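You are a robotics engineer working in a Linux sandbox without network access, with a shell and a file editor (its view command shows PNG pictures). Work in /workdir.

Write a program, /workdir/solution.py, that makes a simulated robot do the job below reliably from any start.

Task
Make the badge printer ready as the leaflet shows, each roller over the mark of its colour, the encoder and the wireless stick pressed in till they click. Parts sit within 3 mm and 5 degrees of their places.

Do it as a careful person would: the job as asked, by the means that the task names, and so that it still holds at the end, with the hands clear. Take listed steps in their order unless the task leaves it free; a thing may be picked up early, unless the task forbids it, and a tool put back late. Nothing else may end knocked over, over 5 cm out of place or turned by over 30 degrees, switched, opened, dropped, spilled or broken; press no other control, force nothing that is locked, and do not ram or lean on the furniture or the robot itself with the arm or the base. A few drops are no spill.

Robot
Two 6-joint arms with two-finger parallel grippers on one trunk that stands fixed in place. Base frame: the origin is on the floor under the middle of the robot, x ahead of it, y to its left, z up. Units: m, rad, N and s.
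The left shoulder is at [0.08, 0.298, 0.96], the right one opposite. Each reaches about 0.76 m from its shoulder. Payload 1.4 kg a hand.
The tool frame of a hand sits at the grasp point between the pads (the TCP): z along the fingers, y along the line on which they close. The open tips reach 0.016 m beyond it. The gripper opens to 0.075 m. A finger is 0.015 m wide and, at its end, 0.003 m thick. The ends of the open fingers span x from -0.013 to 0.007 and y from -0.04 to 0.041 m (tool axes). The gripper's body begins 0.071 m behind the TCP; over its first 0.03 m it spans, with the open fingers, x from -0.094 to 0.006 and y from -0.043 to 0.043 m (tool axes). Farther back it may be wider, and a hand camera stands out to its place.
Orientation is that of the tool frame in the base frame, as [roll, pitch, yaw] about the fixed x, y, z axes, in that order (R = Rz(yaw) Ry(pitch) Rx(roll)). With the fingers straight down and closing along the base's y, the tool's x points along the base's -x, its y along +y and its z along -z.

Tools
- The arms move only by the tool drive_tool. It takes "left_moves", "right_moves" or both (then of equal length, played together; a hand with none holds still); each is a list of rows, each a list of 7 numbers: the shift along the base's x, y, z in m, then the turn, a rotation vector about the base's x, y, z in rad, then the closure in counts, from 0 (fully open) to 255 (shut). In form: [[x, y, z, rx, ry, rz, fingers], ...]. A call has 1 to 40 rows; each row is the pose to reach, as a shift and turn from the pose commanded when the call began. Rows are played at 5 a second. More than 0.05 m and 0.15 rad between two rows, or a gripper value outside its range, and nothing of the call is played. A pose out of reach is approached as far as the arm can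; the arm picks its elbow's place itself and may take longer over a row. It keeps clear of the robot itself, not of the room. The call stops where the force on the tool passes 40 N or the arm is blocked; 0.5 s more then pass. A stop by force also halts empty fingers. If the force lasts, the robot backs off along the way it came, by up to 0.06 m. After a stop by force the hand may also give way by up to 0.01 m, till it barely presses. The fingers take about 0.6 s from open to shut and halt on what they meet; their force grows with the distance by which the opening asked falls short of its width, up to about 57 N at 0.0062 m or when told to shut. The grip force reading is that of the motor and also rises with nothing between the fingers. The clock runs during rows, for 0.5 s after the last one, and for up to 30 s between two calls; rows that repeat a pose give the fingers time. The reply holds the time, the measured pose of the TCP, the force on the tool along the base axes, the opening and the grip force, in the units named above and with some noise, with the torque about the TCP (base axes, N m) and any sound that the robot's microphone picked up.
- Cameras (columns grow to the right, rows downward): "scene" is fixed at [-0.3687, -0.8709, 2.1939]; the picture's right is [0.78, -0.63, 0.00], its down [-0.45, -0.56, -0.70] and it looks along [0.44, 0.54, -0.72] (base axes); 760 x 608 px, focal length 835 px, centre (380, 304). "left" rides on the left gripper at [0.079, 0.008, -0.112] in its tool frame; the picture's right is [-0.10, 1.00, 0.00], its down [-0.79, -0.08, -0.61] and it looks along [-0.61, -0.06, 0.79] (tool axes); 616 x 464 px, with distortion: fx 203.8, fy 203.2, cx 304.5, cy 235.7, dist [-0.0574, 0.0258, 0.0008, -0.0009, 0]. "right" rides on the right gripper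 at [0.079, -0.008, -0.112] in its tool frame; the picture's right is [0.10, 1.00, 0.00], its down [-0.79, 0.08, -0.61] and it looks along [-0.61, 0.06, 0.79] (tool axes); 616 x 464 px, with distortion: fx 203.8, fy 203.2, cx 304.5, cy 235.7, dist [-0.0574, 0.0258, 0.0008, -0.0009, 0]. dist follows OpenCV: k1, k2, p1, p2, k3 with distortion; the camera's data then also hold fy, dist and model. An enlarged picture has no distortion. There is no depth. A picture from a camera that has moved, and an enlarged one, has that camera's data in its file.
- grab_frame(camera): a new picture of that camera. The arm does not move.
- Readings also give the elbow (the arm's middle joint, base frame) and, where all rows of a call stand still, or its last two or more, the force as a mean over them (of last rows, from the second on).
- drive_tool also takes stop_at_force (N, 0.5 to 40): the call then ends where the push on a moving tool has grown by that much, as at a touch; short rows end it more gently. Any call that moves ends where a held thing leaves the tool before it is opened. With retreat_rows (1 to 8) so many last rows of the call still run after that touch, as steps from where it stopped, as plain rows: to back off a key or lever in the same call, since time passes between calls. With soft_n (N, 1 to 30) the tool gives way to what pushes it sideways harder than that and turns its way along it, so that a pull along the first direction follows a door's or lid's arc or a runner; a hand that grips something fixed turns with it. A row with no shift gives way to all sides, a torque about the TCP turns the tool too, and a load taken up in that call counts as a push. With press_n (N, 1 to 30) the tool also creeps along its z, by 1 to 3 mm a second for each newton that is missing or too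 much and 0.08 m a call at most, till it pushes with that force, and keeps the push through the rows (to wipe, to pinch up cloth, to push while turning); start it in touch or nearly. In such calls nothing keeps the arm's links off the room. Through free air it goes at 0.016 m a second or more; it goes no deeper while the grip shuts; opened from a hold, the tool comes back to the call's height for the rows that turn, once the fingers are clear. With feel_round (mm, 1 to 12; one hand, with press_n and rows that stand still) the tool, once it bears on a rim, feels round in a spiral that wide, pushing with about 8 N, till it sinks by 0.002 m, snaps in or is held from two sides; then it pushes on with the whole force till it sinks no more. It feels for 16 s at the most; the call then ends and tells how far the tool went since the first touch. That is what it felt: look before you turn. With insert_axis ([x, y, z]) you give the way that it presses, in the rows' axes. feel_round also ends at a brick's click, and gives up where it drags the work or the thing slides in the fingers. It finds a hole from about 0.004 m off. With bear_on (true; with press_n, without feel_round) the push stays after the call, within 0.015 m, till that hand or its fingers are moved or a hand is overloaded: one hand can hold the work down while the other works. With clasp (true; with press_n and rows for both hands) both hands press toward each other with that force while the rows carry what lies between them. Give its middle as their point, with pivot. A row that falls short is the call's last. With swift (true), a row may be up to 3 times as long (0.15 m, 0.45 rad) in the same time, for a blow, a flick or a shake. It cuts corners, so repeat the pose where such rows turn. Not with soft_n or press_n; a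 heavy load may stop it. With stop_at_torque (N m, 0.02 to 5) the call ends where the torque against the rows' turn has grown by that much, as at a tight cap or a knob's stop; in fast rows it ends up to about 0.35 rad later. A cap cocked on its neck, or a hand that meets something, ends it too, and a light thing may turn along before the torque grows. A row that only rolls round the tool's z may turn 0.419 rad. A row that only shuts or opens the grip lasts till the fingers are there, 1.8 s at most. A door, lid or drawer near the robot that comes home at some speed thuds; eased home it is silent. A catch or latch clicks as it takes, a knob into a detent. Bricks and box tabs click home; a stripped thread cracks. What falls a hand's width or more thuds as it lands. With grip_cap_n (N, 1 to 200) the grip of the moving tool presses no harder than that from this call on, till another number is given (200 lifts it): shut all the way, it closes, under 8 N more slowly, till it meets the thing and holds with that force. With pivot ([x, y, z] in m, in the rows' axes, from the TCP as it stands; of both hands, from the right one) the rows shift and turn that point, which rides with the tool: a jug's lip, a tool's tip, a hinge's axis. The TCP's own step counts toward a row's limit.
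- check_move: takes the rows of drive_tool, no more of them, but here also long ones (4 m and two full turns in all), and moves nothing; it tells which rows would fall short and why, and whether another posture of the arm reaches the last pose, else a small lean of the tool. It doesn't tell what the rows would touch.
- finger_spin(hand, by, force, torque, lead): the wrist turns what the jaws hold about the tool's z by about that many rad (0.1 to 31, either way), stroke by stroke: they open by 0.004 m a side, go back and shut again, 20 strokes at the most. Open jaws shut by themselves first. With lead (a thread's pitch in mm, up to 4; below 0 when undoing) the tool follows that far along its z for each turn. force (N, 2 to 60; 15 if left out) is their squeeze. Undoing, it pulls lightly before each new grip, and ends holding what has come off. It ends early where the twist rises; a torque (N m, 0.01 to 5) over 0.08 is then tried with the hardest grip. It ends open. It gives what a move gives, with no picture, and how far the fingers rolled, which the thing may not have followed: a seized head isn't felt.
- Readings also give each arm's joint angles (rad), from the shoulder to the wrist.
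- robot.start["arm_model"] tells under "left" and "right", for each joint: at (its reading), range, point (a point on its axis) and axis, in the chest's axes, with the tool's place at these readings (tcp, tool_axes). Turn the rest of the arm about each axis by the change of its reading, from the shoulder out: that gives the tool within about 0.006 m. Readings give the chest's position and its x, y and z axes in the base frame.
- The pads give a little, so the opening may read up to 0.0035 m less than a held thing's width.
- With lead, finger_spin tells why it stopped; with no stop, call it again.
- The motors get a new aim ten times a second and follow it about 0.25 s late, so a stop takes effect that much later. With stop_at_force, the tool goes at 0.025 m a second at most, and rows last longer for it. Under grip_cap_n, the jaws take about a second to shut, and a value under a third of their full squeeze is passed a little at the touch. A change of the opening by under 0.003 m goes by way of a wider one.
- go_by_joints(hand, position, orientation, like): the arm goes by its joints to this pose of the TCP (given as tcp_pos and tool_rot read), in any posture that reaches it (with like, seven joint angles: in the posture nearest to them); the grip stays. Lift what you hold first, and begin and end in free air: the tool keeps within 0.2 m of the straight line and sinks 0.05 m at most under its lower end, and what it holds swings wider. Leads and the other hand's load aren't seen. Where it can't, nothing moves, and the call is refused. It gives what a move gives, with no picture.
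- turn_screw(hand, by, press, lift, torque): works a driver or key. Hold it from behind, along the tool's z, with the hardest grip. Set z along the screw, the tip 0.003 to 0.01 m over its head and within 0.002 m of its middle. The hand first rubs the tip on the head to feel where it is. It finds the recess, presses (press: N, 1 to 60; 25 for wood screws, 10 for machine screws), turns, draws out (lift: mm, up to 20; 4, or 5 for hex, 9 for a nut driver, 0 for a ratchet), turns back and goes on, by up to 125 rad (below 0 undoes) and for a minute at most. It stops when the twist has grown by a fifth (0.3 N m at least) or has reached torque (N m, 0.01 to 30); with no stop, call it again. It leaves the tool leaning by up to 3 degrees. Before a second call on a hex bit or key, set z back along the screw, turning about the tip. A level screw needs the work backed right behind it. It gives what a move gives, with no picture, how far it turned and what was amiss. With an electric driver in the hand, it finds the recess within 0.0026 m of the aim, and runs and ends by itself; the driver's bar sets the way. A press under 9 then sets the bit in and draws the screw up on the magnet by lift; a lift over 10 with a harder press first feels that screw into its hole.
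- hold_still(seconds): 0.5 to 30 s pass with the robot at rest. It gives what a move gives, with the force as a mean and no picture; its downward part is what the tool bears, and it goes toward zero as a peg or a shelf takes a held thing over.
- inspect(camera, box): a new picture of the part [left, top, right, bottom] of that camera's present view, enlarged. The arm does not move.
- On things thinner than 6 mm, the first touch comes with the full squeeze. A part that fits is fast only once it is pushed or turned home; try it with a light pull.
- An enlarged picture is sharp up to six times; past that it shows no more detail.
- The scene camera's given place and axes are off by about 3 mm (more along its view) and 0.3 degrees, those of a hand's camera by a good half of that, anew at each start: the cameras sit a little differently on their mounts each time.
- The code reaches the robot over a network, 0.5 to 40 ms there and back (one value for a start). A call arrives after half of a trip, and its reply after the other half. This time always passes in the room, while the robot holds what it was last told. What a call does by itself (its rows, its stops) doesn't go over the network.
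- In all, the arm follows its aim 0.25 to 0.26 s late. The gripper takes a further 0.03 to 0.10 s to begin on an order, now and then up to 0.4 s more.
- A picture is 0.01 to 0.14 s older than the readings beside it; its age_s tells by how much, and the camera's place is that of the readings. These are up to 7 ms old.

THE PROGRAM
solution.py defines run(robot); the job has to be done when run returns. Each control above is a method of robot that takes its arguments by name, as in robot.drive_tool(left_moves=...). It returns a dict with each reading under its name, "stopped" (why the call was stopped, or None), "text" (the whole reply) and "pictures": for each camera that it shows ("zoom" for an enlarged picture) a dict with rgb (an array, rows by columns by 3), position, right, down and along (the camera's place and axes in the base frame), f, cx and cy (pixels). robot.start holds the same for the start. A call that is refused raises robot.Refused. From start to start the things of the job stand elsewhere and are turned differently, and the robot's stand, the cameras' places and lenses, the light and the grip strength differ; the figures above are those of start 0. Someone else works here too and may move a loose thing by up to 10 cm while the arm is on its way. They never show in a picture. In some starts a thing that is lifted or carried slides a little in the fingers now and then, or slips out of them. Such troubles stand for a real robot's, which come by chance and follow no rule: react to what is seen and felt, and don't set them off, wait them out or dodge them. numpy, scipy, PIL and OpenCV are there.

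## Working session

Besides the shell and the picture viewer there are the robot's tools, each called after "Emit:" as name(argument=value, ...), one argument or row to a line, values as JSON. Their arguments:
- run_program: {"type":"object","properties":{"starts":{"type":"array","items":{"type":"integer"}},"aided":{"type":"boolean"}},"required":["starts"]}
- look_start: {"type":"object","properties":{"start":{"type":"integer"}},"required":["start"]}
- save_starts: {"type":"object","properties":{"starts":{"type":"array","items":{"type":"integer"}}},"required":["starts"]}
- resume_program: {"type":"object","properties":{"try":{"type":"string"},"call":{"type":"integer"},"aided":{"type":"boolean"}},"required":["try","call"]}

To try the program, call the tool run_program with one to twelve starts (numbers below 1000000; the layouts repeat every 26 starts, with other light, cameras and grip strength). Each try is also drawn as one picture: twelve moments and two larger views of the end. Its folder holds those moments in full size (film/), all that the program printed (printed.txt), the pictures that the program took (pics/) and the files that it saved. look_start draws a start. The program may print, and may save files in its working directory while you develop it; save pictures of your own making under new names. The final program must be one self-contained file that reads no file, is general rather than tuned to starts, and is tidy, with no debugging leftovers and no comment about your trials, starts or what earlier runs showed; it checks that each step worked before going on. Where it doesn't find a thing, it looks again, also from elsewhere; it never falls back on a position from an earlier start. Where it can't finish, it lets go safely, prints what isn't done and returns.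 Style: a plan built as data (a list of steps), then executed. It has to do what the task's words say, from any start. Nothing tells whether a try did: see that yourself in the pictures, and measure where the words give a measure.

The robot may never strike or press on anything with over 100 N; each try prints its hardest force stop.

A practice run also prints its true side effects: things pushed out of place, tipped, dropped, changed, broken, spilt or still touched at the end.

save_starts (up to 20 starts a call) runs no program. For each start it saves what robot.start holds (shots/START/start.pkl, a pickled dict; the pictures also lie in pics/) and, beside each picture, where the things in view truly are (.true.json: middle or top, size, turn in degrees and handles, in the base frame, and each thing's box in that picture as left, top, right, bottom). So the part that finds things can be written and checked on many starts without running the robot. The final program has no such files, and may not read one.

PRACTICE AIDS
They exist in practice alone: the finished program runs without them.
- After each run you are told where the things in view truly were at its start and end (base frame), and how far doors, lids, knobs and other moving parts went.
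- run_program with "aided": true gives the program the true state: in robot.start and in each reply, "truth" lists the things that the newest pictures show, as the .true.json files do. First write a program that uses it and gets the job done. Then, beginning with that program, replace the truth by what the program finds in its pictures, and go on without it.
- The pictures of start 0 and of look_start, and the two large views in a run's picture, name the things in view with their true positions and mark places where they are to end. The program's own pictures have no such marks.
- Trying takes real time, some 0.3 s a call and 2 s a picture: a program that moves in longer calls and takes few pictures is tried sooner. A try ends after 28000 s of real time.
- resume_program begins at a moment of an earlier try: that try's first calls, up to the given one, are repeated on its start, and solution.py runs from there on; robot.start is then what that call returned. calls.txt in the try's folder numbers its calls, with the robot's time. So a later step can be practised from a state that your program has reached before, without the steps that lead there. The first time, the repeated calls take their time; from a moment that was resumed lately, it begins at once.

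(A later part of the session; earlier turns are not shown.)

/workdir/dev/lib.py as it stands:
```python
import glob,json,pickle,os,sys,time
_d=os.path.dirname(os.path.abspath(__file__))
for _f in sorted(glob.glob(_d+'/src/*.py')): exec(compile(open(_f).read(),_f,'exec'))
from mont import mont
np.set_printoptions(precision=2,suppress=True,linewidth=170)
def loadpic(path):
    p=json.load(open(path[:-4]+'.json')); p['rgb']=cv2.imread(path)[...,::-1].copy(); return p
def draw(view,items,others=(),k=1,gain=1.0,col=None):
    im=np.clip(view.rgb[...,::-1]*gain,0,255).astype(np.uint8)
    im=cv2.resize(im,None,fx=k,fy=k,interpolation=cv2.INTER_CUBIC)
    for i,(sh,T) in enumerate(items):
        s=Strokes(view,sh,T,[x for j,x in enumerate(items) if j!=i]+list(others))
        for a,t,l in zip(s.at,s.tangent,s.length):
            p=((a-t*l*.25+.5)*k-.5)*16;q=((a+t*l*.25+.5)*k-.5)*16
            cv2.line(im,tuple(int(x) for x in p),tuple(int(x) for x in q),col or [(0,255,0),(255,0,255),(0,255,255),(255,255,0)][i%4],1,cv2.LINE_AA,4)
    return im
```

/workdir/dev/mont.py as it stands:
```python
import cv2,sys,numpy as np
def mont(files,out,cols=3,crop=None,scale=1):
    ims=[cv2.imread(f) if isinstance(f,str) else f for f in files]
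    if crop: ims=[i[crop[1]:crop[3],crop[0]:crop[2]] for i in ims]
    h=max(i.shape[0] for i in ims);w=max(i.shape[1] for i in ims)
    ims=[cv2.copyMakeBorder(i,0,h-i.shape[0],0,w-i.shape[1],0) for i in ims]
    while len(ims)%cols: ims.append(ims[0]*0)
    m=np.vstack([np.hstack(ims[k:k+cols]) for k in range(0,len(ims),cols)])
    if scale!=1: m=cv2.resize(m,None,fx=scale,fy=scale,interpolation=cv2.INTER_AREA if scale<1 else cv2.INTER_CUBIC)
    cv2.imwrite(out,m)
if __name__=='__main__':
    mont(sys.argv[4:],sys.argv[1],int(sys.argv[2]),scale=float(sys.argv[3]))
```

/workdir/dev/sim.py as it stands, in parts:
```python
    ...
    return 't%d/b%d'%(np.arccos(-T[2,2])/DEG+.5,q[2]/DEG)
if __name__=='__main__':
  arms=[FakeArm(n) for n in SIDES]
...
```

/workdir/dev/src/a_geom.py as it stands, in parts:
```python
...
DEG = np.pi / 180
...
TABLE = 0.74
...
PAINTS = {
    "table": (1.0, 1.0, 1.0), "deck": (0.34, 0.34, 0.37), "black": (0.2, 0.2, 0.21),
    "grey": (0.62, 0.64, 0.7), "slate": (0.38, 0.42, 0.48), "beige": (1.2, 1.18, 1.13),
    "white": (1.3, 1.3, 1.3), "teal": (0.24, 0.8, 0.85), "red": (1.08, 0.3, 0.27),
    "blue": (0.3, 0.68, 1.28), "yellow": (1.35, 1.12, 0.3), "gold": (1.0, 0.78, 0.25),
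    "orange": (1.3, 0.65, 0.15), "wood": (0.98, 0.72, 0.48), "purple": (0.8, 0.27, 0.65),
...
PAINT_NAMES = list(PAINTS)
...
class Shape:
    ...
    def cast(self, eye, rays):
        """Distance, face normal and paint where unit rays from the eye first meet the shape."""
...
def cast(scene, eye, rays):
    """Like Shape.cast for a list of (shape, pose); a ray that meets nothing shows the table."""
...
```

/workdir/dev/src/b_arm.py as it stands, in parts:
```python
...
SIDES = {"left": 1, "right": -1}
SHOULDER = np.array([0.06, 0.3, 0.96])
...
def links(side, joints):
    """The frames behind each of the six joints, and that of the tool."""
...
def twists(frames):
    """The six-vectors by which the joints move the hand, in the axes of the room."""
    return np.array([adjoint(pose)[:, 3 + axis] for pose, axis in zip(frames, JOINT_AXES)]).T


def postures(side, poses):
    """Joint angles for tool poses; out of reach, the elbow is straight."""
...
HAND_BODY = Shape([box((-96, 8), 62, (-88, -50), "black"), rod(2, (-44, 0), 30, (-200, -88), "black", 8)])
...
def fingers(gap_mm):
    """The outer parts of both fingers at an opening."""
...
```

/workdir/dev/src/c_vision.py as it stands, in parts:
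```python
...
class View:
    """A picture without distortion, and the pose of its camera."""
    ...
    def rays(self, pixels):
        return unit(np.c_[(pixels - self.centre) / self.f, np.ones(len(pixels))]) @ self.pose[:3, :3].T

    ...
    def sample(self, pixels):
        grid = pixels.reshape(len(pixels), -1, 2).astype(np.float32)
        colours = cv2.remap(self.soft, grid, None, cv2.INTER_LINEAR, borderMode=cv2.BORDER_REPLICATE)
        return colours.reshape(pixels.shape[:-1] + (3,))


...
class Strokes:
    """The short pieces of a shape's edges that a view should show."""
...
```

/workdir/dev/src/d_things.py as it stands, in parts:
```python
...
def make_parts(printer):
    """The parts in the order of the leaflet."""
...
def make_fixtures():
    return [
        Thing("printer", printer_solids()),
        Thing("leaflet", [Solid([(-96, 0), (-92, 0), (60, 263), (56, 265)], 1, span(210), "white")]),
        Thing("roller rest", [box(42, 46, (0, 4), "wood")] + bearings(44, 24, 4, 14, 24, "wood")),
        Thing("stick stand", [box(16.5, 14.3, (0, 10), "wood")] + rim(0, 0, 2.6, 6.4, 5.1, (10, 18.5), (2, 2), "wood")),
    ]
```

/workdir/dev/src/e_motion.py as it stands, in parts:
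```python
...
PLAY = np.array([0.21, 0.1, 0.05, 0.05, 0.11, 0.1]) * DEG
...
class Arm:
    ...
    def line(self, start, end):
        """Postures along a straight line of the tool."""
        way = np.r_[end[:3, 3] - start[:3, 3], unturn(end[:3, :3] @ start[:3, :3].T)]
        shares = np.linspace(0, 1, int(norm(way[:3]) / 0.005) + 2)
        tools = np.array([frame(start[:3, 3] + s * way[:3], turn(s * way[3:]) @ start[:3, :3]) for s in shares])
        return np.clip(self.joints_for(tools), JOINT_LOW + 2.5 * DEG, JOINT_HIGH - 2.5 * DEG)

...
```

View /workdir/runs/011_start1/film.png

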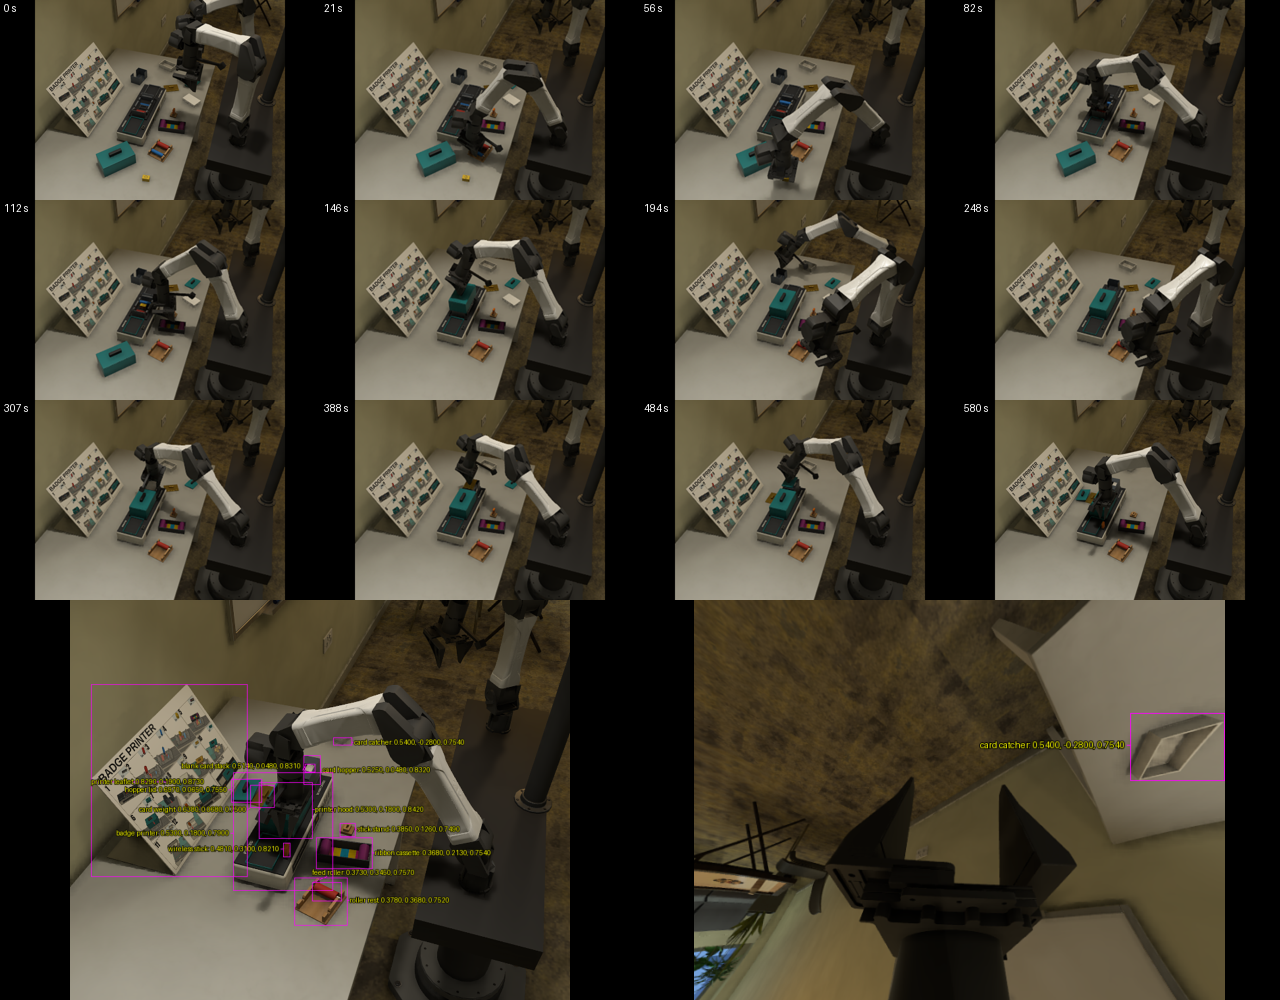

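```bash
cd /workdir; grep -v "joints allow a turn[^,]*, [^,]*$" runs/011_start1/printed.txt | sed -n '136,$p' | grep -v ' p5 ' | sed -e 's/ sd\[.*//' -e 's/dq\[[^]]*\] //' | cut -c1-150 | head -120
```

```text
    pic34 printer q0.65 n334 d[0.2 -0.1 -0.0 -0.0 -0.0 0.0]
  l p4c miss[0.0 -0.2 0.8 -0.5 0.0 0.0] mm[-1.1 0.3 -2.2] F[-0.2 0.1 -2.6] gap55.9 t166 REL[-1.6 0.6 28.1 -1.0 0.3 -0.0]
  l p4c miss[0.0 -0.2 0.4 -0.3 0.0 0.0] mm[-0.5 0.2 -0.2] F[0.9 0.9 -1.9] gap55.9 t168 REL[-2.0 0.7 16.0 -1.0 0.2 -0.0]
  l p4c miss[0.0 -0.5 -0.0 0.3 -0.1 0.0] mm[-0.6 0.3 3.5] F[-2.3 -0.6 -0.6] gap55.9 t170 REL[-2.3 1.0 7.6 -1.0 0.0 -0.0]
  l p4c miss[-0.1 -0.4 -0.4 -0.4 -0.9 0.0] mm[4.4 1.0 6.1] F[1.3 -0.7 2.3] gap55.9 t173 REL[4.0 2.8 4.2 -0.4 -1.3 0.3]
    pic35 hood q0.63 n52 d[-5.6 0.4 0.6 0.3 4.1 -0.3]
    pic35 printer q0.65 n311 d[1.1 2.3 1.0 -0.0 -0.1 0.4]
  fingers 65.0 -> 64.6
  l p8 miss[-0.0 -0.8 0.4 -0.7 -0.0 -0.0] mm[1.8 -0.6 5.4] F[-1.1 0.3 -0.7] gap64.6 t177 
    pic36 printer q0.61 n245 d[-0.1 0.1 -0.9 0.1 -0.0 -0.0]
    pic36 hood q0.71 n46 d[-0.5 0.6 -2.4 0.3 0.2 -0.2]
PLAN hopper right cost1.8 w2 gaps 19 11 tilt40 q[16 65 41 35 16 21] -> tilt40 q[38 47 60 38 23 33] to [528.44  52.73 801.66] calls 70 0.0s
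  l p28 miss[-0.1 -1.1 -0.1 -0.1 -0.2 -0.3] mm[1.0 1.1 5.4] F[-0.5 -0.6 -1.0] gap64.6 t183 
  r p28 miss[-0.1 0.2 -0.2 0.4 -0.2 0.0] mm[-0.8 -0.4 -1.2] F[0.8 -0.7 0.1] gap19.8 t189 
    pic37 hopper q0.64 n217 d[7.2 -11.5 5.2 -1.0 0.2 -0.9]
  r p8 miss[-0.0 0.3 -0.1 0.1 0.2 0.1] mm[-0.4 -0.9 -2.6] F[2.0 0.5 -0.6] gap19.8 t192 
    pic38 hopper q0.67 n259 d[-0.4 -0.9 0.9 -0.1 -0.0 -0.0]
    pic39 hopper q0.67 n260 d[-0.2 0.2 -0.3 -0.0 0.0 -0.2]
  r p8 miss[-0.0 -0.3 0.1 0.2 0.0 0.2] mm[0.0 -0.4 2.3] F[-2.2 -1.2 -0.1] gap19.8 t198 
    pic40 hopper q0.66 n252 d[0.0 -0.1 0.1 0.1 -0.2 0.1]
  fingers 0.0 -> 1.9
  r p8 miss[0.0 1.2 0.7 0.1 0.0 0.0] mm[-6.5 -1.7 -16.9] F[-2.3 -0.3 -1.3] gap1.9 t208 
  r p28 miss[0.3 -0.4 0.1 0.2 -0.1 0.1] mm[-2.3 2.4 2.4] F[-0.4 1.0 -0.8] gap1.9 t214 REL[-2.8 2.6 36.8 -0.0 0.5 -179.8]
    pic41 hopper q0.55 n109 d[0.5 0.2 -0.7 0.1 -0.6 0.0]
    pic41 printer q0.69 n198 d[3.7 -3.9 1.5 0.2 0.2 -0.1]
  r p8 miss[-0.1 0.1 -0.4 0.5 -0.1 -0.1] mm[0.3 -0.7 1.0] F[-0.1 -0.1 -0.9] gap1.9 t217 REL[0.2 -0.9 13.9 -0.3 -0.2 -180.0]
    pic42 hopper q0.52 n101 d[-0.2 -0.0 -0.0 0.0 0.0 0.0]
    pic42 printer q0.76 n214 d[-3.3 3.8 0.7 0.3 0.1 0.4]
    pic43 hopper q0.52 n102 d[0.1 0.1 0.0 0.0 0.1 -0.1]
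    pic43 printer q0.76 n250 d[0.5 -0.9 -0.6 0.1 0.1 -0.0]
    pic44 hopper q0.53 n104 d[-0.0 -0.0 -0.0 0.0 -0.0 0.0]
    pic44 printer q0.74 n241 d[-1.0 -0.3 -0.8 -0.0 0.1 0.2]
  r p4c miss[-0.0 -0.1 0.2 -0.4 -0.0 0.0] mm[0.9 0.5 1.1] F[-1.3 -0.2 -0.6] gap1.9 t235 REL[1.1 0.7 3.6 0.4 -1.0 180.0]
  r p4c miss[-0.0 -0.4 0.2 -0.2 -0.0 -0.0] mm[0.4 0.2 2.6] F[-0.6 -1.4 1.3] gap1.9 t237 REL[1.7 1.2 0.9 0.1 1.4 -180.0]
    pic45 hopper q0.56 n82 d[0.2 0.0 0.0 -0.0 0.1 0.0]
    pic45 printer q0.74 n246 d[0.2 0.4 0.9 0.1 -0.0 0.1]
  fingers 11.0 -> 11.0
  r p8 miss[0.0 0.5 -0.8 0.2 0.0 0.1] mm[1.7 1.3 -0.0] F[2.6 2.1 0.2] gap11.0 t241 
    pic46 printer q0.74 n159 d[-2.0 1.5 -1.2 0.0 0.2 0.0]
    pic46 hopper q0.53 n87 d[0.9 -2.2 -1.9 -0.0 -0.3 -0.0]
PLAN card stack left cost1.4 w54 gaps 72 63 tilt25 q[-52  35  99  26 -13 -23] -> tilt25 q[-24  57  37  74  22  63] to [528.29  54.33 821.54] calls 97 
  r p28 miss[0.3 -1.3 0.2 -0.2 0.2 0.3] mm[0.8 0.3 4.8] F[0.6 1.7 -0.6] gap11.0 t248 
  l p28 miss[0.0 0.1 0.0 -0.2 0.0 -0.1] mm[0.4 -0.1 -0.8] F[0.5 -1.3 0.0] gap71.8 t254 
    pic47 card stack q0.64 n51 d[-2.4 0.3 0.6 -0.1 0.2 -1.0]
  l p8 miss[0.1 0.0 0.2 -0.4 -0.0 -0.1] mm[0.9 0.2 -0.6] F[-1.4 0.7 -0.2] gap71.8 t257 
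    pic48 card stack q0.69 n67 d[1.2 -0.1 0.3 -0.0 0.2 -0.0]
    pic49 card stack q0.71 n72 d[-0.0 0.1 0.0 -0.0 0.1 0.0]
  l p8 miss[0.1 -0.0 0.2 -0.2 -0.1 -0.1] mm[0.7 0.7 -0.2] F[-0.3 0.0 0.4] gap71.8 t260 
    pic50 card stack q0.66 n67 d[-1.4 0.4 -0.2 -0.0 0.1 0.2]
  fingers 0.0 -> 54.0
  l p8 miss[-0.0 0.7 0.0 0.5 -0.0 -0.0] mm[-2.7 3.2 -5.0] F[-0.1 -0.5 -1.3] gap54.0 t264 
  l p28 miss[-0.0 0.7 -0.9 1.2 -1.1 -0.8] mm[-1.5 3.9 -3.1] F[-0.3 0.1 -1.9] gap54.0 t272 REL[1.9 -4.4 71.3 -1.3 -0.6 1.1]
    pic51 card stack q0.60 n38 d[-0.2 0.8 0.1 0.6 -0.0 -0.1]
    pic51 printer q0.52 n22 d[2.5 -0.3 -0.2 -0.0 -0.2 0.2]
    pic51 hopper q0.21 n11 d[0.1 0.3 0.2 -0.1 -0.0 0.1]
  l p8 miss[0.0 -0.1 0.4 -0.3 -0.0 0.4] mm[0.4 0.1 -1.0] F[0.6 0.0 -2.5] gap54.0 t276 REL[-0.4 -0.2 52.0 -0.0 0.2 -0.3]
    pic52 card stack q0.60 n34 d[0.0 -0.3 -0.3 -0.6 -0.3 0.0]
    pic52 printer q0.71 n21 d[0.3 -0.9 0.0 -0.1 -0.0 0.1]
    pic52 hopper q0.42 n16 d[-0.1 1.3 0.3 -0.1 0.0 -0.1]
    pic53 card stack q0.60 n35 d[0.0 -0.9 -0.3 1.1 0.4 0.0]
    pic53 printer q0.66 n21 d[0.4 -0.3 1.2 -0.1 -0.1 -0.0]
    pic53 hopper q0.44 n16 d[0.1 1.4 0.7 -0.1 0.2 -0.1]
    pic54 card stack q0.59 n33 d[-0.1 1.3 0.8 -0.3 -0.2 -0.1]
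    pic54 printer q0.75 n22 d[0.4 -0.0 -0.2 0.0 -0.1 0.0]
    pic54 hopper q0.61 n25 d[-0.5 0.2 0.6 -0.1 0.1 -0.1]
    pic55 card stack q0.63 n35 d[-0.0 -0.0 0.3 0.3 0.0 0.1]
    pic55 printer q0.73 n21 d[-1.0 -0.1 -0.9 0.0 0.2 -0.0]
    pic55 hopper q0.55 n23 d[0.5 -0.1 -0.0 -0.0 0.0 0.2]
  l p4c miss[0.0 -0.0 0.7 -0.5 0.0 -0.0] mm[-0.4 0.2 -2.8] F[1.4 -1.2 -1.3] gap54.0 t305 REL[0.3 -0.2 38.3 1.2 -0.2 0.2]
  l p4c miss[0.0 -0.3 1.5 -1.4 0.0 -0.1] mm[-0.0 0.0 -4.2] F[0.2 0.2 -1.3] gap54.0 t307 REL[0.1 0.1 22.3 1.3 -0.0 0.3]
  l p4c miss[0.0 -0.2 0.3 -0.3 0.0 0.0] mm[0.3 -0.3 0.4] F[0.2 0.4 -1.6] gap54.0 t309 REL[-0.3 0.5 19.4 1.4 0.2 0.3]
    pic56 card stack q0.88 n13 d[-0.1 -0.5 -1.0 -0.9 -0.1 -0.1]
    pic56 printer q0.69 n7 d[0.6 0.3 0.0 0.0 -0.1 0.0]
    pic56 hopper q0.69 n38 d[-0.7 0.3 0.9 0.5 0.1 -0.1]
  fingers 63.0 -> 63.1
  l p8 miss[-0.0 -0.3 0.4 -0.3 0.0 -0.0] mm[0.2 -0.4 0.8] F[-1.8 0.6 -1.3] gap63.1 t314 
    pic57 printer q0.67 n37 d[0.8 -0.3 -0.2 -0.0 -0.1 0.0]
    pic57 hopper q0.61 n68 d[-0.7 1.0 1.1 0.1 0.0 -0.0]
    pic57 card stack q0.71 n16 d[-0.3 0.7 2.0 1.1 -0.0 -0.0]
PLAN card weight left cost0.4 w28 gaps 46 37 tilt25 q[-41  66  39  54  10  20] -> tilt25 q[-29  52  45  62 -11 -28] to [528.66  53.92 823.41] calls 12
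  l p28 miss[-0.2 0.2 0.1 -0.3 -0.1 -0.2] mm[-0.8 -1.3 -1.9] F[-0.7 1.1 -0.2] gap46.0 t319 
    pic58 card weight q0.42 n57 d[-3.6 -1.2 1.5 -0.1 0.2 0.1]
  l p8 miss[-0.0 0.0 0.4 -0.0 0.4 -0.0] mm[-2.5 0.2 -2.2] F[-2.6 1.6 -0.9] gap46.0 t322 
    pic59 card weight q0.50 n61 d[0.7 -2.3 0.2 -0.1 -0.1 -0.2]
    pic60 card weight q0.52 n67 d[-0.2 -0.2 0.2 0.0 0.0 0.0]
  l p8 miss[0.1 0.2 -0.5 0.1 0.2 0.1] mm[1.3 -0.6 0.8] F[-1.5 1.6 -0.1] gap46.0 t324 
    pic61 card weight q0.52 n62 d[-0.6 0.3 -0.1 -0.1 -0.1 0.1]
  fingers 0.0 -> 27.7
  l p8 miss[-0.0 0.9 0.7 0.6 0.1 -0.0] mm[-6.8 5.6 -13.0] F[0.2 -0.9 -3.2] gap27.7 t331 
  l p28 miss[0.0 0.1 0.0 0.8 0.3 0.0] mm[-3.3 1.1 -2.0] F[0.4 -0.6 -2.5] gap27.7 t337 REL[3.9 -0.6 52.7 -1.4 0.4 179.8]
    pic62 card weight q0.51 n32 d[2.0 0.3 -0.8 0.1 0.1 0.2]
    pic62 printer q0.76 n169 d[1.7 0.7 0.2 0.0 -0.2 0.2]
    pic62 hopper q0.33 n25 d[0.2 0.4 0.2 -0.2 -0.0 0.0]
  l p8 miss[-0.0 -0.1 0.5 0.1 0.1 -0.1] mm[-2.1 0.7 -1.7] F[0.0 -0.1 -2.7] gap27.7 t340 REL[2.2 -0.8 31.3 0.7 -0.2 -180.0]
    pic63 card weight q0.52 n31 d[-4.8 -0.3 0.5 -0.4 -7.0 -0.7]
    pic63 printer q0.72 n203 d[0.7 -0.5 0.3 0.0 -0.1 0.1]
    pic63 hopper q0.25 n13 d[0.2 0.5 -0.1 -0.1 0.0 -0.0]
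    pic64 card weight q0.46 n27 d[-1.3 -0.5 2.5 -0.8 -1.6 -0.7]
    pic64 printer q0.76 n210 d[1.1 -1.4 1.6 -0.1 -0.3 -0.1]
    pic64 hopper q0.20 n15 d[-0.0 0.8 0.6 -0.2 -0.1 0.0]
    pic65 card weight q0.51 n30 d[-0.4 -0.6 0.9 -0.4 -1.0 -0.2]
    pic65 printer q0.74 n225 d[-0.6 -0.5 0.2 -0.1 -0.0 -0.0]
    pic65 hopper q0.23 n16 d[-0.2 0.5 0.1 -0.1 -0.1 0.1]
    pic66 card weight q0.49 n29 d[-0.8 -0.1 -0.4 0.5 2.1 0.1]
    pic66 printer q0.77 n212 d[-1.1 0.5 -0.2 0.0 0.1 0.0]
    pic66 hopper q0.65 n47 d[-0.3 0.9 0.2 -0.3 -0.0 0.1]
  l p4c miss[0.0 -2.3 1.2 -0.7 0.0 0.0] mm[2.1 -1.1 15.0] F[2.0 -1.5 3.1] gap27.7 t388 REL[1.0 -0.1 32.5 -3.1 2.2 -179.8]
  l p4c miss[0.0 -2.2 1.6 -0.6 0.0 0.0] mm[-0.1 0.0 11.8] F[3.1 -1.4 2.9] gap27.7 t392 REL[0.6 0.2 32.4 -4.7 3.0 -179.8]
  l p4c miss[0.0 -2.0 1.4 -0.5 0.0 -0.0] mm[-0.1 0.0 11.6] F[3.9 -2.9 4.1] gap27.7 t394 REL[0.3 0.4 32.0 -6.3 3.8 -179.7]
  l p4c miss[0.0 -2.0 1.3 -0.5 0.0 0.0] mm[-0.1 0.1 11.9] F[1.9 -0.9 3.5] gap27.7 t397 REL[0.0 0.6 31.9 -8.0 4.7 -179.6]
  l p4c miss[0.0 -1.3 0.5 -1.2 -0.5 -0.0] mm[5.1 -0.9 10.8] F[-0.9 -0.3 1.2] gap27.7 t400 REL[-6.0 1.8 30.7 -11.2 5.4 -179.3]
  l p4c miss[0.0 -1.0 1.0 -2.2 -1.0 0.0] mm[7.1 -0.4 6.4] F[4.9 -2.5 3.4] gap27.7 t403 REL[-14.2 2.3 25.2 -15.0 5.7 -178.6]
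  l p4c miss[0.0 -1.1 0.1 -0.9 -1.2 0.0] mm[5.9 0.8 10.7] F[1.1 -0.2 4.5] gap27.7 t405 REL[-21.0 1.4 23.9 -18.3 5.5 -177.9]
  l p4c miss[0.0 -0.6 -0.1 -1.8 -1.5 0.0] mm[9.8 -0.1 9.7] F[4.8 -2.4 2.3] gap27.7 t408 
    pic67 card weight q0.29 n13 d[-0.8 0.4 -1.9 0.7 -12.5 -1.1]
    pic67 printer q0.74 n99 d[0.4 -0.7 -0.6 -0.1 -0.0 0.1]
    pic67 hopper q0.11 n12 d[-0.3 -0.2 0.1 -0.0 -0.1 -0.0]
  fingers 37.0 -> 36.5
  l p8 miss[-0.0 -1.0 1.0 -0.8 -0.0 -0.0] mm[0.2 -0.3 4.8] F[-1.2 1.0 -0.1] gap36.5 t413 
    pic68 printer q0.71 n47 d[0.8 1.2 0.2 0.1 -0.1 0.1]
```

```bash
cd /workdir/dev; cat > rv.py <<'E'
# review of a run: python rv.py RUN pic[:name] ...
from lib import *
def shapes():
    fx=make_fixtures(); S={t.name:t.shape for t in fx+make_parts(fx[0])}; S['body']=HAND_BODY
    for g in range(77): S[g]=fingers(g)
    return S
SH=shapes()
def rundir(r): return sorted(glob.glob('/workdir/runs/%s*'%r))[0]
def load(r):
    d=rundir(r); L=pickle.load(open(d+'/log.pkl','rb')); L['pics']=sorted(glob.glob(d+'/pics/*_zoom.png')); return L
def view_of(L,f): return View(loadpic(L['pics'][f['n']-1]),f['cam'])
def others_of(f): return [(SH[n],T) for n,T in f['others'] if n in SH]
if __name__=='__main__':
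    L=load(sys.argv[1]); ims=[]
    for a in sys.argv[2:]:
        n=int(a.rstrip('r')); fs=[f for f in L['fits'] if f['n']==n]
        if not fs or a.endswith('r'): ims.append(cv2.imread(L['pics'][n-1])); continue
        v=view_of(L,fs[0]); im=np.clip(v.rgb[...,::-1]*(200/np.percentile(v.rgb,97)),0,255).astype(np.uint8).copy()
        for i,f in enumerate(fs):
            s=Strokes(View(loadpic(L['pics'][n-1]),f['cam']),SH[f['name']],f['pose'],others_of(f))
            for p,t,l in zip(s.at,s.tangent,s.length):
                cv2.line(im,tuple(int(x) for x in (p-t*l*.25)*16),tuple(int(x) for x in (p+t*l*.25)*16),[(0,255,0),(255,0,255),(0,255,255),(255,255,0)][i%4],1,cv2.LINE_AA,4)
        cv2.putText(im,a,(4,16),0,.6,(255,255,255),2); ims.append(im)
    ims=[cv2.resize(i,(616,462)) for i in ims]
    while len(ims)%2 and len(ims)>1: ims.append(ims[0]*0)
    cv2.imwrite('ov.png',np.vstack([np.hstack(ims[i:i+2]) for i in range(0,len(ims),2)]))
E
python rv.py 011 1 2 5 25
```

```text
(no output)
```

View /workdir/dev/ov.png

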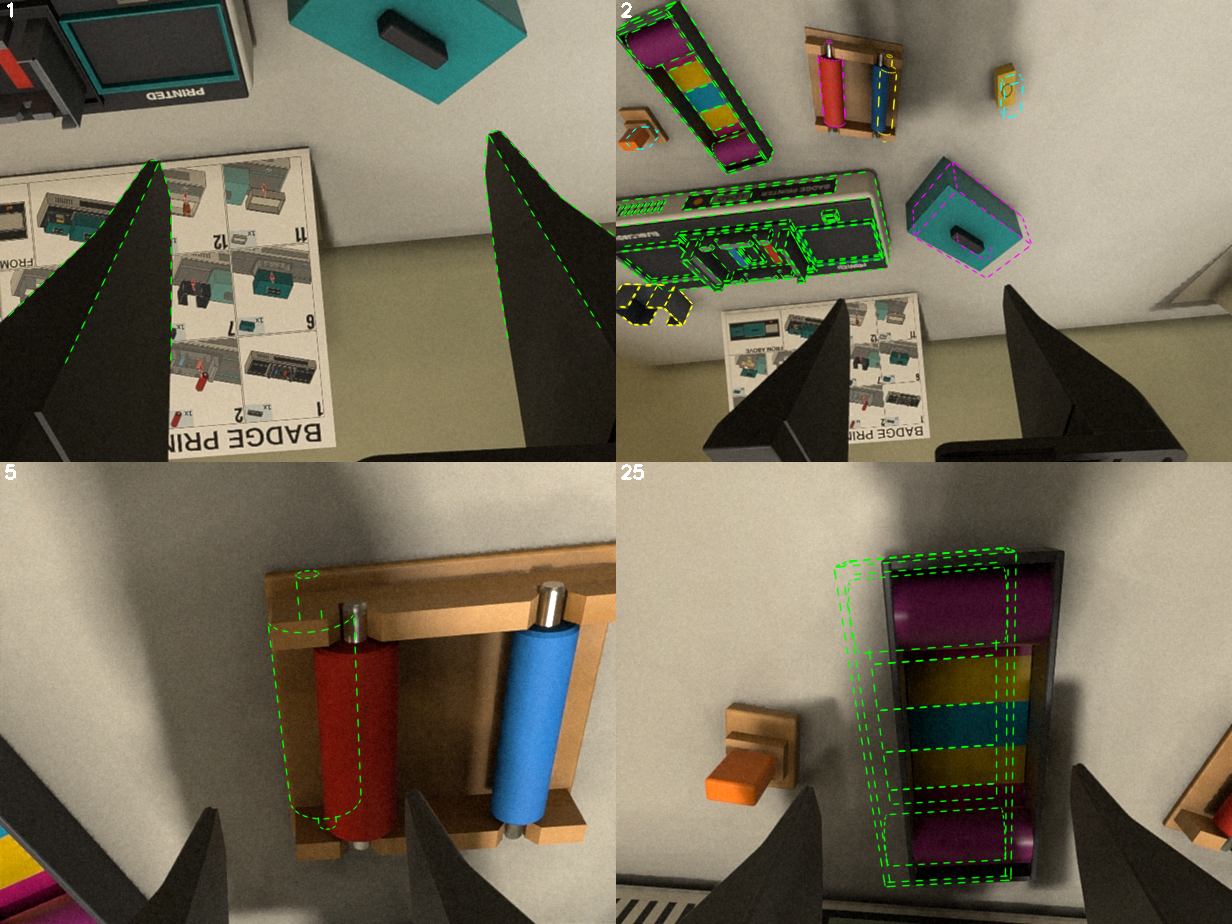

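```bash
cd /workdir/dev; cat > fr.py <<'E'
from rv import *
L=load(sys.argv[1]); M=[m for m in L['moves'] if m['free']]
for arm in sys.argv[2:]:
  for j in range(6):
    print(arm,'J%d'%(j+1))
    for w in (1,-1):
        o=[]
        for m in M:
            if m['arm']!=arm or m['way'][j]!=w or abs(m['want'][j]-m['q0'][j])<(0.3*DEG): continue
            lead=m['want'][j]+w*PLAY[j]+m['sag'][j]+w*m['st'][j]-m['motors'][j]
            r=norm(links(SIDES[arm],m['motors'])[-1][:2,3]-SHOULDER[:2]*(1,SIDES[arm]))
            o.append('%.1f%s%s'%(lead/DEG,{28:'F',8:'',5:'s'}[round(m['pace']*1000)],('@%d'%(r*100) if j==1 else '')+(':'+m['held'].split()[-1][:3] if m['held'] and j in(1,2,3) else '')))
        print('  ',w,' '.join(o))
E
python fr.py 011 left
```

```text
left J1
   1 0.7 0.5 0.5F 0.2F 0.4s 0.5 0.4F 0.4 0.4s 0.5 0.6 0.6
   -1 -0.6 -0.3F -0.5F -0.4F -0.6 -0.5F -0.4F -0.5F -0.3F -0.5 -0.5F -0.4F
left J2
   1 1.3@33 1.2@33 1.2@49:rol 1.2F@39 1.1@39 1.1@40 1.6F@48:enc 1.7@48:enc 1.5F@31 1.6@51 0.8@48:hoo 1.2@39 1.3@39 1.5s@52:sta 1.7@52 1.4F@55 1.5@54 1.3@55 0.1s@53:wei 0.0s@53:wei -0.5s@53:wei 1.1s@53:wei 1.5s@53:wei 0.7s@53:wei 1.4F@54 1.4@54 1.7@54 2.2s@53:lid 3.0s@53:lid 2.9s@53:lid 3.2s@53:lid 3.5s@53:lid 3.8s@53:lid 4.1s@53:lid 1.2@35 1.3s@36 1.3@36 1.4F@41:sti 1.2@42:sti
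   -1 -1.5@33:rol -1.2F@48:rol -2.1@39:enc -2.3@48 -1.6F@51 -2.9@51:hoo -2.5F@47:hoo -2.5s@48:hoo -1.9@48 -2.2@39:sta -2.7F@52:sta -2.4@52:sta -2.9s@52:sta -3.3s@52:sta -2.8s@52:sta -3.6@54:wei -3.4F@52:wei -3.2@52:wei -4.2s@52:wei -2.8@54:lid -2.7F@52:lid -2.2@55 -1.5s@36 -2.1s@36 -1.6s@36 -1.7@36:sti -2.1@42
left J3
   1 0.5 0.7 1.1F:rol 1.1F 0.6 1.2 0.3F:enc 0.6:enc 0.5F 0.6F 0.8 1.0 0.8F:hoo 1.0:hoo 0.7 0.6 1.6F:sta 0.9:sta 0.9F 0.6 1.2 0.8F:wei 0.4:wei 4.9s:wei 1.7s:wei 0.7s:wei 4.8s:wei 3.5s:wei 3.1s:wei 1.4F 1.6 0.9 1.1F:lid 2.6:lid 1.4s:lid 2.0s:lid 2.3s:lid 2.4s:lid 2.4s:lid 2.3s:lid 2.5s:lid 2.8s:lid 2.2s:lid 2.7s:lid 2.7s:lid 2.7s:lid 2.7s:lid 1.1 0.9 0.9F:sti 1.3:sti
   -1 -1.2:rol -0.8 -0.8:enc -1.0 -1.0:hoo -1.3 -1.3:sta -1.3 -1.9:wei -0.2s:wei 0.7s:wei 3.0s:wei -0.2s:wei -4.4s:wei 1.0s:wei 0.1s:wei -0.7 -0.6:lid -1.0 -1.2:sti -0.8
left J4
   1 0.7:rol 0.6s:rol 0.6 0.8:enc 0.8 0.4s 0.5:hoo 1.0 0.5:sta 0.9 0.7s 0.2:wei -0.4s:wei -1.0s:wei -0.9s:wei 0.4s:wei 0.7 0.5:lid 1.3s:lid 1.9s:lid 0.7 0.8:sti 0.6
   -1 -0.6 -0.7 -1.0F:rol -0.8:rol -1.0F -0.5 -1.1 -0.6F:enc -0.6:enc -0.6F -0.8F -0.8 -0.7 -1.4F:hoo -1.7:hoo -0.7 -0.7 -2.0F:sta -1.3:sta -1.3s:sta -1.0F -1.0 -1.2 -2.1F:wei -1.9:wei -1.3F -1.5 -1.2 -1.1s -1.4F:lid -2.0:lid -1.2 -0.8s -1.0 -1.1F:sti -1.4:sti
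left J5
   1 1.0 0.9 0.7F 0.7s 0.8s 0.5F 1.0 0.8s 1.0F 0.5 0.4s 0.7 1.0 0.9s 1.2s 1.2s 0.4s 0.8s 0.9 2.4s 2.5s 0.8 0.6F 0.7s
   -1 -0.6F -0.9 -0.8s -0.9F -0.8 0.3F -0.7s -0.8s -0.6s -0.5F -0.8 -1.0F -1.0 -1.4s -1.0s -0.6F -0.6 -0.8F -0.9 -1.0s -1.0
left J6
   1 1.0 1.0 -0.1F 0.9s 0.1F 0.7 0.9s 0.8s 0.9 0.8s 0.9s 0.8F 1.0 1.0 0.8 0.9s 1.0 0.6 0.8 1.0s 1.0s 0.9
   -1 -0.8 -0.7F -0.9s 0.0F -0.9F -1.1 -1.0s -0.0F -1.1s -1.1s -1.1s -1.2s -0.8F -0.9F -1.2s -1.3s -1.0F -1.0s -0.6F -1.6s -1.6s -2.4s -2.3s 0.1F
```

```bash
cd /workdir/dev; python rv.py 011 54 57 62 63 66 34; cat > t17.py <<'E'
from lib import *
for r in ('008_start13','008_start14'):
    d=pickle.load(open('../runs/%s/data.pkl'%r,'rb'))
    for e in d['log']:
        if e['tag'] in('press',):
            q=postures(1,e['tcp']); a=postures(1,e['aim']); F=np.array(e['read'].get('left_mean force',[0,0,0])); M=np.array(e['read']['left_ft_torque'])
            fr=links(1,q); tau=twists(fr).T@np.r_[F,np.cross(e['tcp'][:3,3],F)+M]
            if F[2]>4: print((a-q)/DEG,F,tau)
E
python t17.py
```

```text
[-0.33  1.58  0.72 -1.54  0.55  0.51] [-0.17  0.57  4.69] [ 0.22 -1.45 -0.83  0.02 -0.11 -0.01]
[-0.35  2.8   0.9  -2.94  0.55  0.49] [-1.29 -0.43 10.23] [ 0.14 -2.9  -1.16  0.38 -0.16 -0.04]
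[-0.36  4.1   1.03 -4.38  0.54  0.48] [-2.43 -1.53 16.95] [ 0.09 -4.69 -1.65  0.77 -0.15 -0.13]
[-0.16  5.42  1.07 -5.71  0.93  0.51] [-2.91 -2.58 23.55] [-0.18 -6.51 -2.32  1.07 -0.16 -0.11]
[-0.09  6.36  1.66 -7.73  1.11  0.53] [-4.55 -3.64 31.  ] [-0.17 -8.45 -2.71  1.62 -0.27 -0.15]
[-0.05  7.24  1.7  -9.26  1.21  0.52] [-5.59 -4.2  33.87] [-0.13 -8.97 -2.49  2.05 -0.31 -0.19]
[  0.02   9.49   2.08 -11.48   1.91   0.61] [-6.01 -4.68 38.33] [ -0.16 -10.61  -3.43   1.94  -0.37  -0.19]
[ -0.03  10.93   1.94 -12.81   1.87   0.67] [-0.92 -0.86  6.52] [-0.1  -1.73 -0.52  0.4  -0.02 -0.01]
[ -0.01   9.16   2.12 -11.18   1.92   0.7 ] [-0.54 -0.58  5.35] [-0.04 -1.55 -0.61  0.19 -0.04 -0.04]
[-0.29  2.73  1.06 -2.7   0.86  0.43] [-1.83  0.53  7.95] [ 0.6  -2.5  -1.    0.34 -0.35  0.02]
[-0.28  3.94  1.09 -3.87  0.95  0.44] [-2.03 -0.79 12.86] [ 0.33 -4.04 -1.53  0.57 -0.28 -0.08]
[-0.26  5.09  1.24 -5.26  1.03  0.45] [-3.73 -2.39 19.03] [ 0.27 -5.74 -1.74  1.14 -0.33 -0.11]
[-0.31  6.15  1.48 -6.72  1.    0.39] [-4.12 -3.45 24.87] [ 0.08 -7.56 -2.4   1.42 -0.32 -0.17]
[-0.28  7.12  1.86 -8.41  1.05  0.38] [-4.44 -4.07 29.91] [-0.04 -9.19 -3.04  1.64 -0.36 -0.17]
[-0.19  7.66  2.07 -9.89  1.23  0.5 ] [-4.92 -4.41 33.15] [ -0.05 -10.09  -3.21   1.92  -0.38  -0.17]
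[ -0.14   8.8    2.17 -11.35   1.41   0.47] [-5.22 -5.07 37.11] [ -0.17 -11.36  -3.65   2.11  -0.47  -0.17]
[ -0.1    7.42   2.53 -10.05   1.5    0.59] [-3.55 -3.75 33.55] [ -0.19 -10.58  -3.94   1.58  -0.43  -0.14]
[-0.2   5.85  2.54 -8.2   1.48  0.52] [-1.85 -2.49 27.66] [-0.21 -8.98 -3.79  0.99 -0.29 -0.13]
[-0.09  3.99  2.53 -6.34  1.49  0.64] [-0.88 -1.19 22.19] [-0.13 -7.35 -3.4   0.61 -0.27 -0.04]
[-0.04  2.52  1.94 -3.91  1.49  0.6 ] [ 0.34  0.13 15.51] [-0.02 -5.4  -2.94  0.08 -0.24 -0.01]
[-0.04  0.86  1.66 -1.97  1.49  0.61] [0.56 0.65 9.29] [ 0.09 -3.38 -2.04 -0.12 -0.2  -0.01]
```

View /workdir/dev/ov.png

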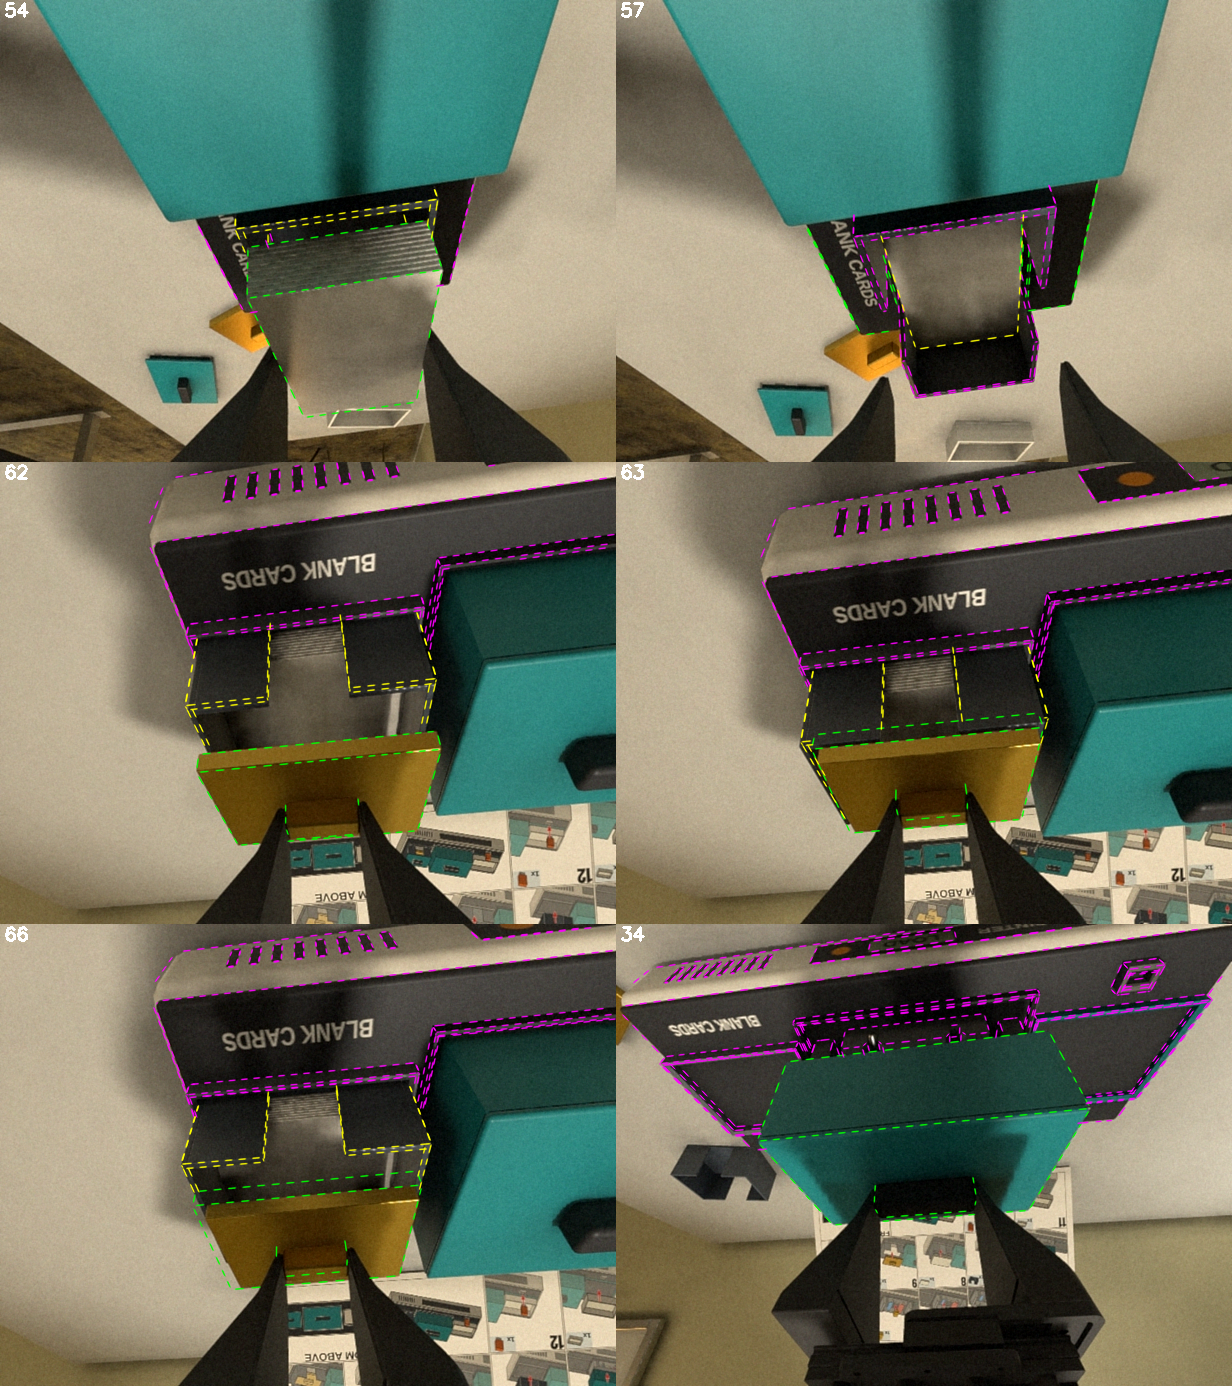

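```bash
cd /workdir/dev; cat > col.py <<'E'
from rv import *
def tint(rgb):
    l=np.log(np.asarray(rgb,float)+6); return l-l.mean(-1,keepdims=True)
for r in sys.argv[1:]:
  L=load(r); acc={}; seen=set()
  for f in L['fits']:
    if f['q']<0.55 or f['n'] in seen and f['name']=='printer' or not isinstance(f['name'],str): continue
    seen.add(f['n']); v=view_of(L,f)
    px=np.stack(np.meshgrid(np.arange(5,610,9.),np.arange(5,457,9.)),-1).reshape(-1,2); rays=v.rays(px); eye=v.pose[:3,3]
    d,n,p=cast([(SH[f['name']],f['pose'])],eye,rays); d2,_,_=cast(others_of(f),eye,rays); c=v.sample(px[:,None])[:,0]
    own=np.isfinite(d)&(d<d2); ground=eye+rays*((TABLE-eye[2])/np.minimum(rays[:,2],-1e-3))[:,None]
    tab=~np.isfinite(d)&~np.isfinite(d2)&(ground[:,0]>.3)&(ground[:,0]<.65)&(np.abs(ground[:,1]-.15)<.45)
    if tab.sum()<100: continue
    w=np.median(c[tab],0); acc.setdefault(('table',''),[]).append(np.c_[tint(c[tab]),np.log(c[tab].mean(1)/w.mean())])
    for k in set(p[own]):
        for tag,m in (('top',n[:,2]>.7),('side',n[:,2]<=.7)):
            m=m&own&(p==k)
            if m.sum()>3: acc.setdefault((f['name'][-6:]+':'+PAINT_NAMES[k],tag),[]).append(np.c_[tint(c[m])-tint(w),np.log((c[m].mean(1)+1)/w.mean())])
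  for k,a in sorted(acc.items()):
    a=np.concatenate(a); nm=k[0].split(':')[-1]
    if len(a)>40: print(k,len(a),np.median(a,0),'sd',1.48*np.median(abs(a-np.median(a,0)),0),'model',tint(np.array(PAINTS[nm] or (1,1,1))*120))
E
python col.py 011
```

```text
(' stack:white', 'side') 1698 [ 0.    0.01 -0.01 -0.61] sd [0.03 0.02 0.03 0.33] model [0. 0. 0.]
(' stack:white', 'top') 4339 [ 0.03  0.01 -0.04 -0.52] sd [0.02 0.01 0.03 0.23] model [0. 0. 0.]
(' stick:orange', 'side') 165 [ 0.57  0.04 -0.61 -0.63] sd [0.13 0.05 0.18 0.37] model [ 0.86  0.2  -1.05]
(' stick:orange', 'top') 219 [ 0.7   0.07 -0.77 -1.08] sd [0.19 0.12 0.32 0.68] model [ 0.86  0.2  -1.05]
('er lid:black', 'side') 380 [-0.1   0.03  0.07 -2.94] sd [0.07 0.06 0.06 0.44] model [-0.01 -0.01  0.03]
('er lid:black', 'top') 198 [ 0.05  0.03 -0.06 -2.42] sd [0.08 0.05 0.09 0.35] model [-0.01 -0.01  0.03]
('er lid:teal', 'side') 387 [-0.4   0.2   0.19 -1.87] sd [0.13 0.06 0.07 0.54] model [-0.74  0.34  0.4 ]
('er lid:teal', 'top') 2666 [-0.59  0.28  0.3  -1.27] sd [0.09 0.04 0.06 0.47] model [-0.74  0.34  0.4 ]
('hood:black', 'side') 442 [-0.15  0.06  0.1  -2.54] sd [0.08 0.07 0.06 0.46] model [-0.01 -0.01  0.03]
('hood:black', 'top') 256 [-0.    0.02 -0.01 -1.97] sd [0.07 0.05 0.08 0.62] model [-0.01 -0.01  0.03]
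('hood:teal', 'side') 3764 [-0.43  0.2   0.23 -0.89] sd [0.06 0.03 0.04 0.3 ] model [-0.74  0.34  0.4 ]
('hood:teal', 'top') 3906 [-0.64  0.29  0.35 -0.74] sd [0.09 0.04 0.05 0.35] model [-0.74  0.34  0.4 ]
('hopper:slate', 'side') 5546 [-0.06 -0.    0.07 -1.1 ] sd [0.02 0.01 0.02 0.22] model [-0.1  -0.01  0.11]
('hopper:slate', 'top') 1318 [-0.1  -0.01  0.11 -0.88] sd [0.02 0.01 0.02 0.25] model [-0.1  -0.01  0.11]
('ncoder:yellow', 'side') 714 [ 0.48  0.28 -0.76 -0.65] sd [0.1  0.08 0.18 0.21] model [ 0.52  0.34 -0.86]
('ncoder:yellow', 'top') 1305 [ 0.58  0.39 -0.96 -0.83] sd [0.13 0.11 0.25 0.57] model [ 0.52  0.34 -0.86]
('rinter:beige', 'side') 3666 [ 0.02  0.   -0.02 -0.08] sd [0.02 0.01 0.02 0.55] model [ 0.02  0.01 -0.03]
('rinter:beige', 'top') 2060 [ 0.01  0.   -0.01  0.17] sd [0.02 0.01 0.02 0.58] model [ 0.02  0.01 -0.03]
('rinter:black', 'side') 1604 [-0.   -0.    0.01 -1.67] sd [0.04 0.03 0.06 0.88] model [-0.01 -0.01  0.03]
('rinter:black', 'top') 280 [-0.05 -0.01  0.06 -1.25] sd [0.04 0.02 0.04 0.59] model [-0.01 -0.01  0.03]
('rinter:deck', 'side') 866 [-0.   -0.    0.01 -0.94] sd [0.03 0.01 0.04 0.76] model [-0.02 -0.02  0.05]
('rinter:deck', 'top') 13533 [-0.04 -0.02  0.06 -0.98] sd [0.03 0.02 0.03 0.75] model [-0.02 -0.02  0.05]
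('rinter:grey', 'side') 1901 [-0.02 -0.    0.03 -1.5 ] sd [0.04 0.02 0.04 0.57] model [-0.05 -0.02  0.07]
('rinter:grey', 'top') 731 [-0.04 -0.01  0.06 -0.57] sd [0.02 0.01 0.02 0.67] model [-0.05 -0.02  0.07]
('rinter:olive', 'side') 87 [ 0.01  0.06 -0.08 -1.02] sd [0.02 0.01 0.03 0.26] model [-0.01  0.11 -0.1 ]
('rinter:red', 'top') 92 [ 0.71 -0.3  -0.42 -1.32] sd [0.11 0.04 0.08 0.87] model [ 0.81 -0.36 -0.45]
('rinter:steel', 'side') 41 [-0.04 -0.01  0.05 -1.46] sd [0.03 0.02 0.04 0.44] model [0. 0. 0.]
('rinter:teal', 'side') 561 [-0.61  0.29  0.34 -0.89] sd [0.29 0.12 0.17 1.1 ] model [-0.74  0.34  0.4 ]
('rinter:teal', 'top') 150 [-0.47  0.2   0.28  0.11] sd [0.12 0.07 0.06 0.39] model [-0.74  0.34  0.4 ]
('roller:blue', 'side') 368 [-0.67  0.09  0.58 -1.09] sd [0.22 0.07 0.14 0.48] model [-0.69  0.05  0.64]
('roller:blue', 'top') 738 [-0.79  0.13  0.66 -0.96] sd [0.08 0.04 0.05 0.37] model [-0.69  0.05  0.64]
('roller:steel', 'top') 51 [-0.01 -0.    0.01 -0.84] sd [0.09 0.02 0.11 0.54] model [0. 0. 0.]
('ssette:black', 'side') 52 [ 0.01  0.    0.01 -1.52] sd [0.03 0.04 0.04 0.27] model [-0.01 -0.01  0.03]
('table', '') 83318 [ 0.09  0.03 -0.12  0.  ] sd [0.01 0.01 0.02 0.18] model [0. 0. 0.]
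```

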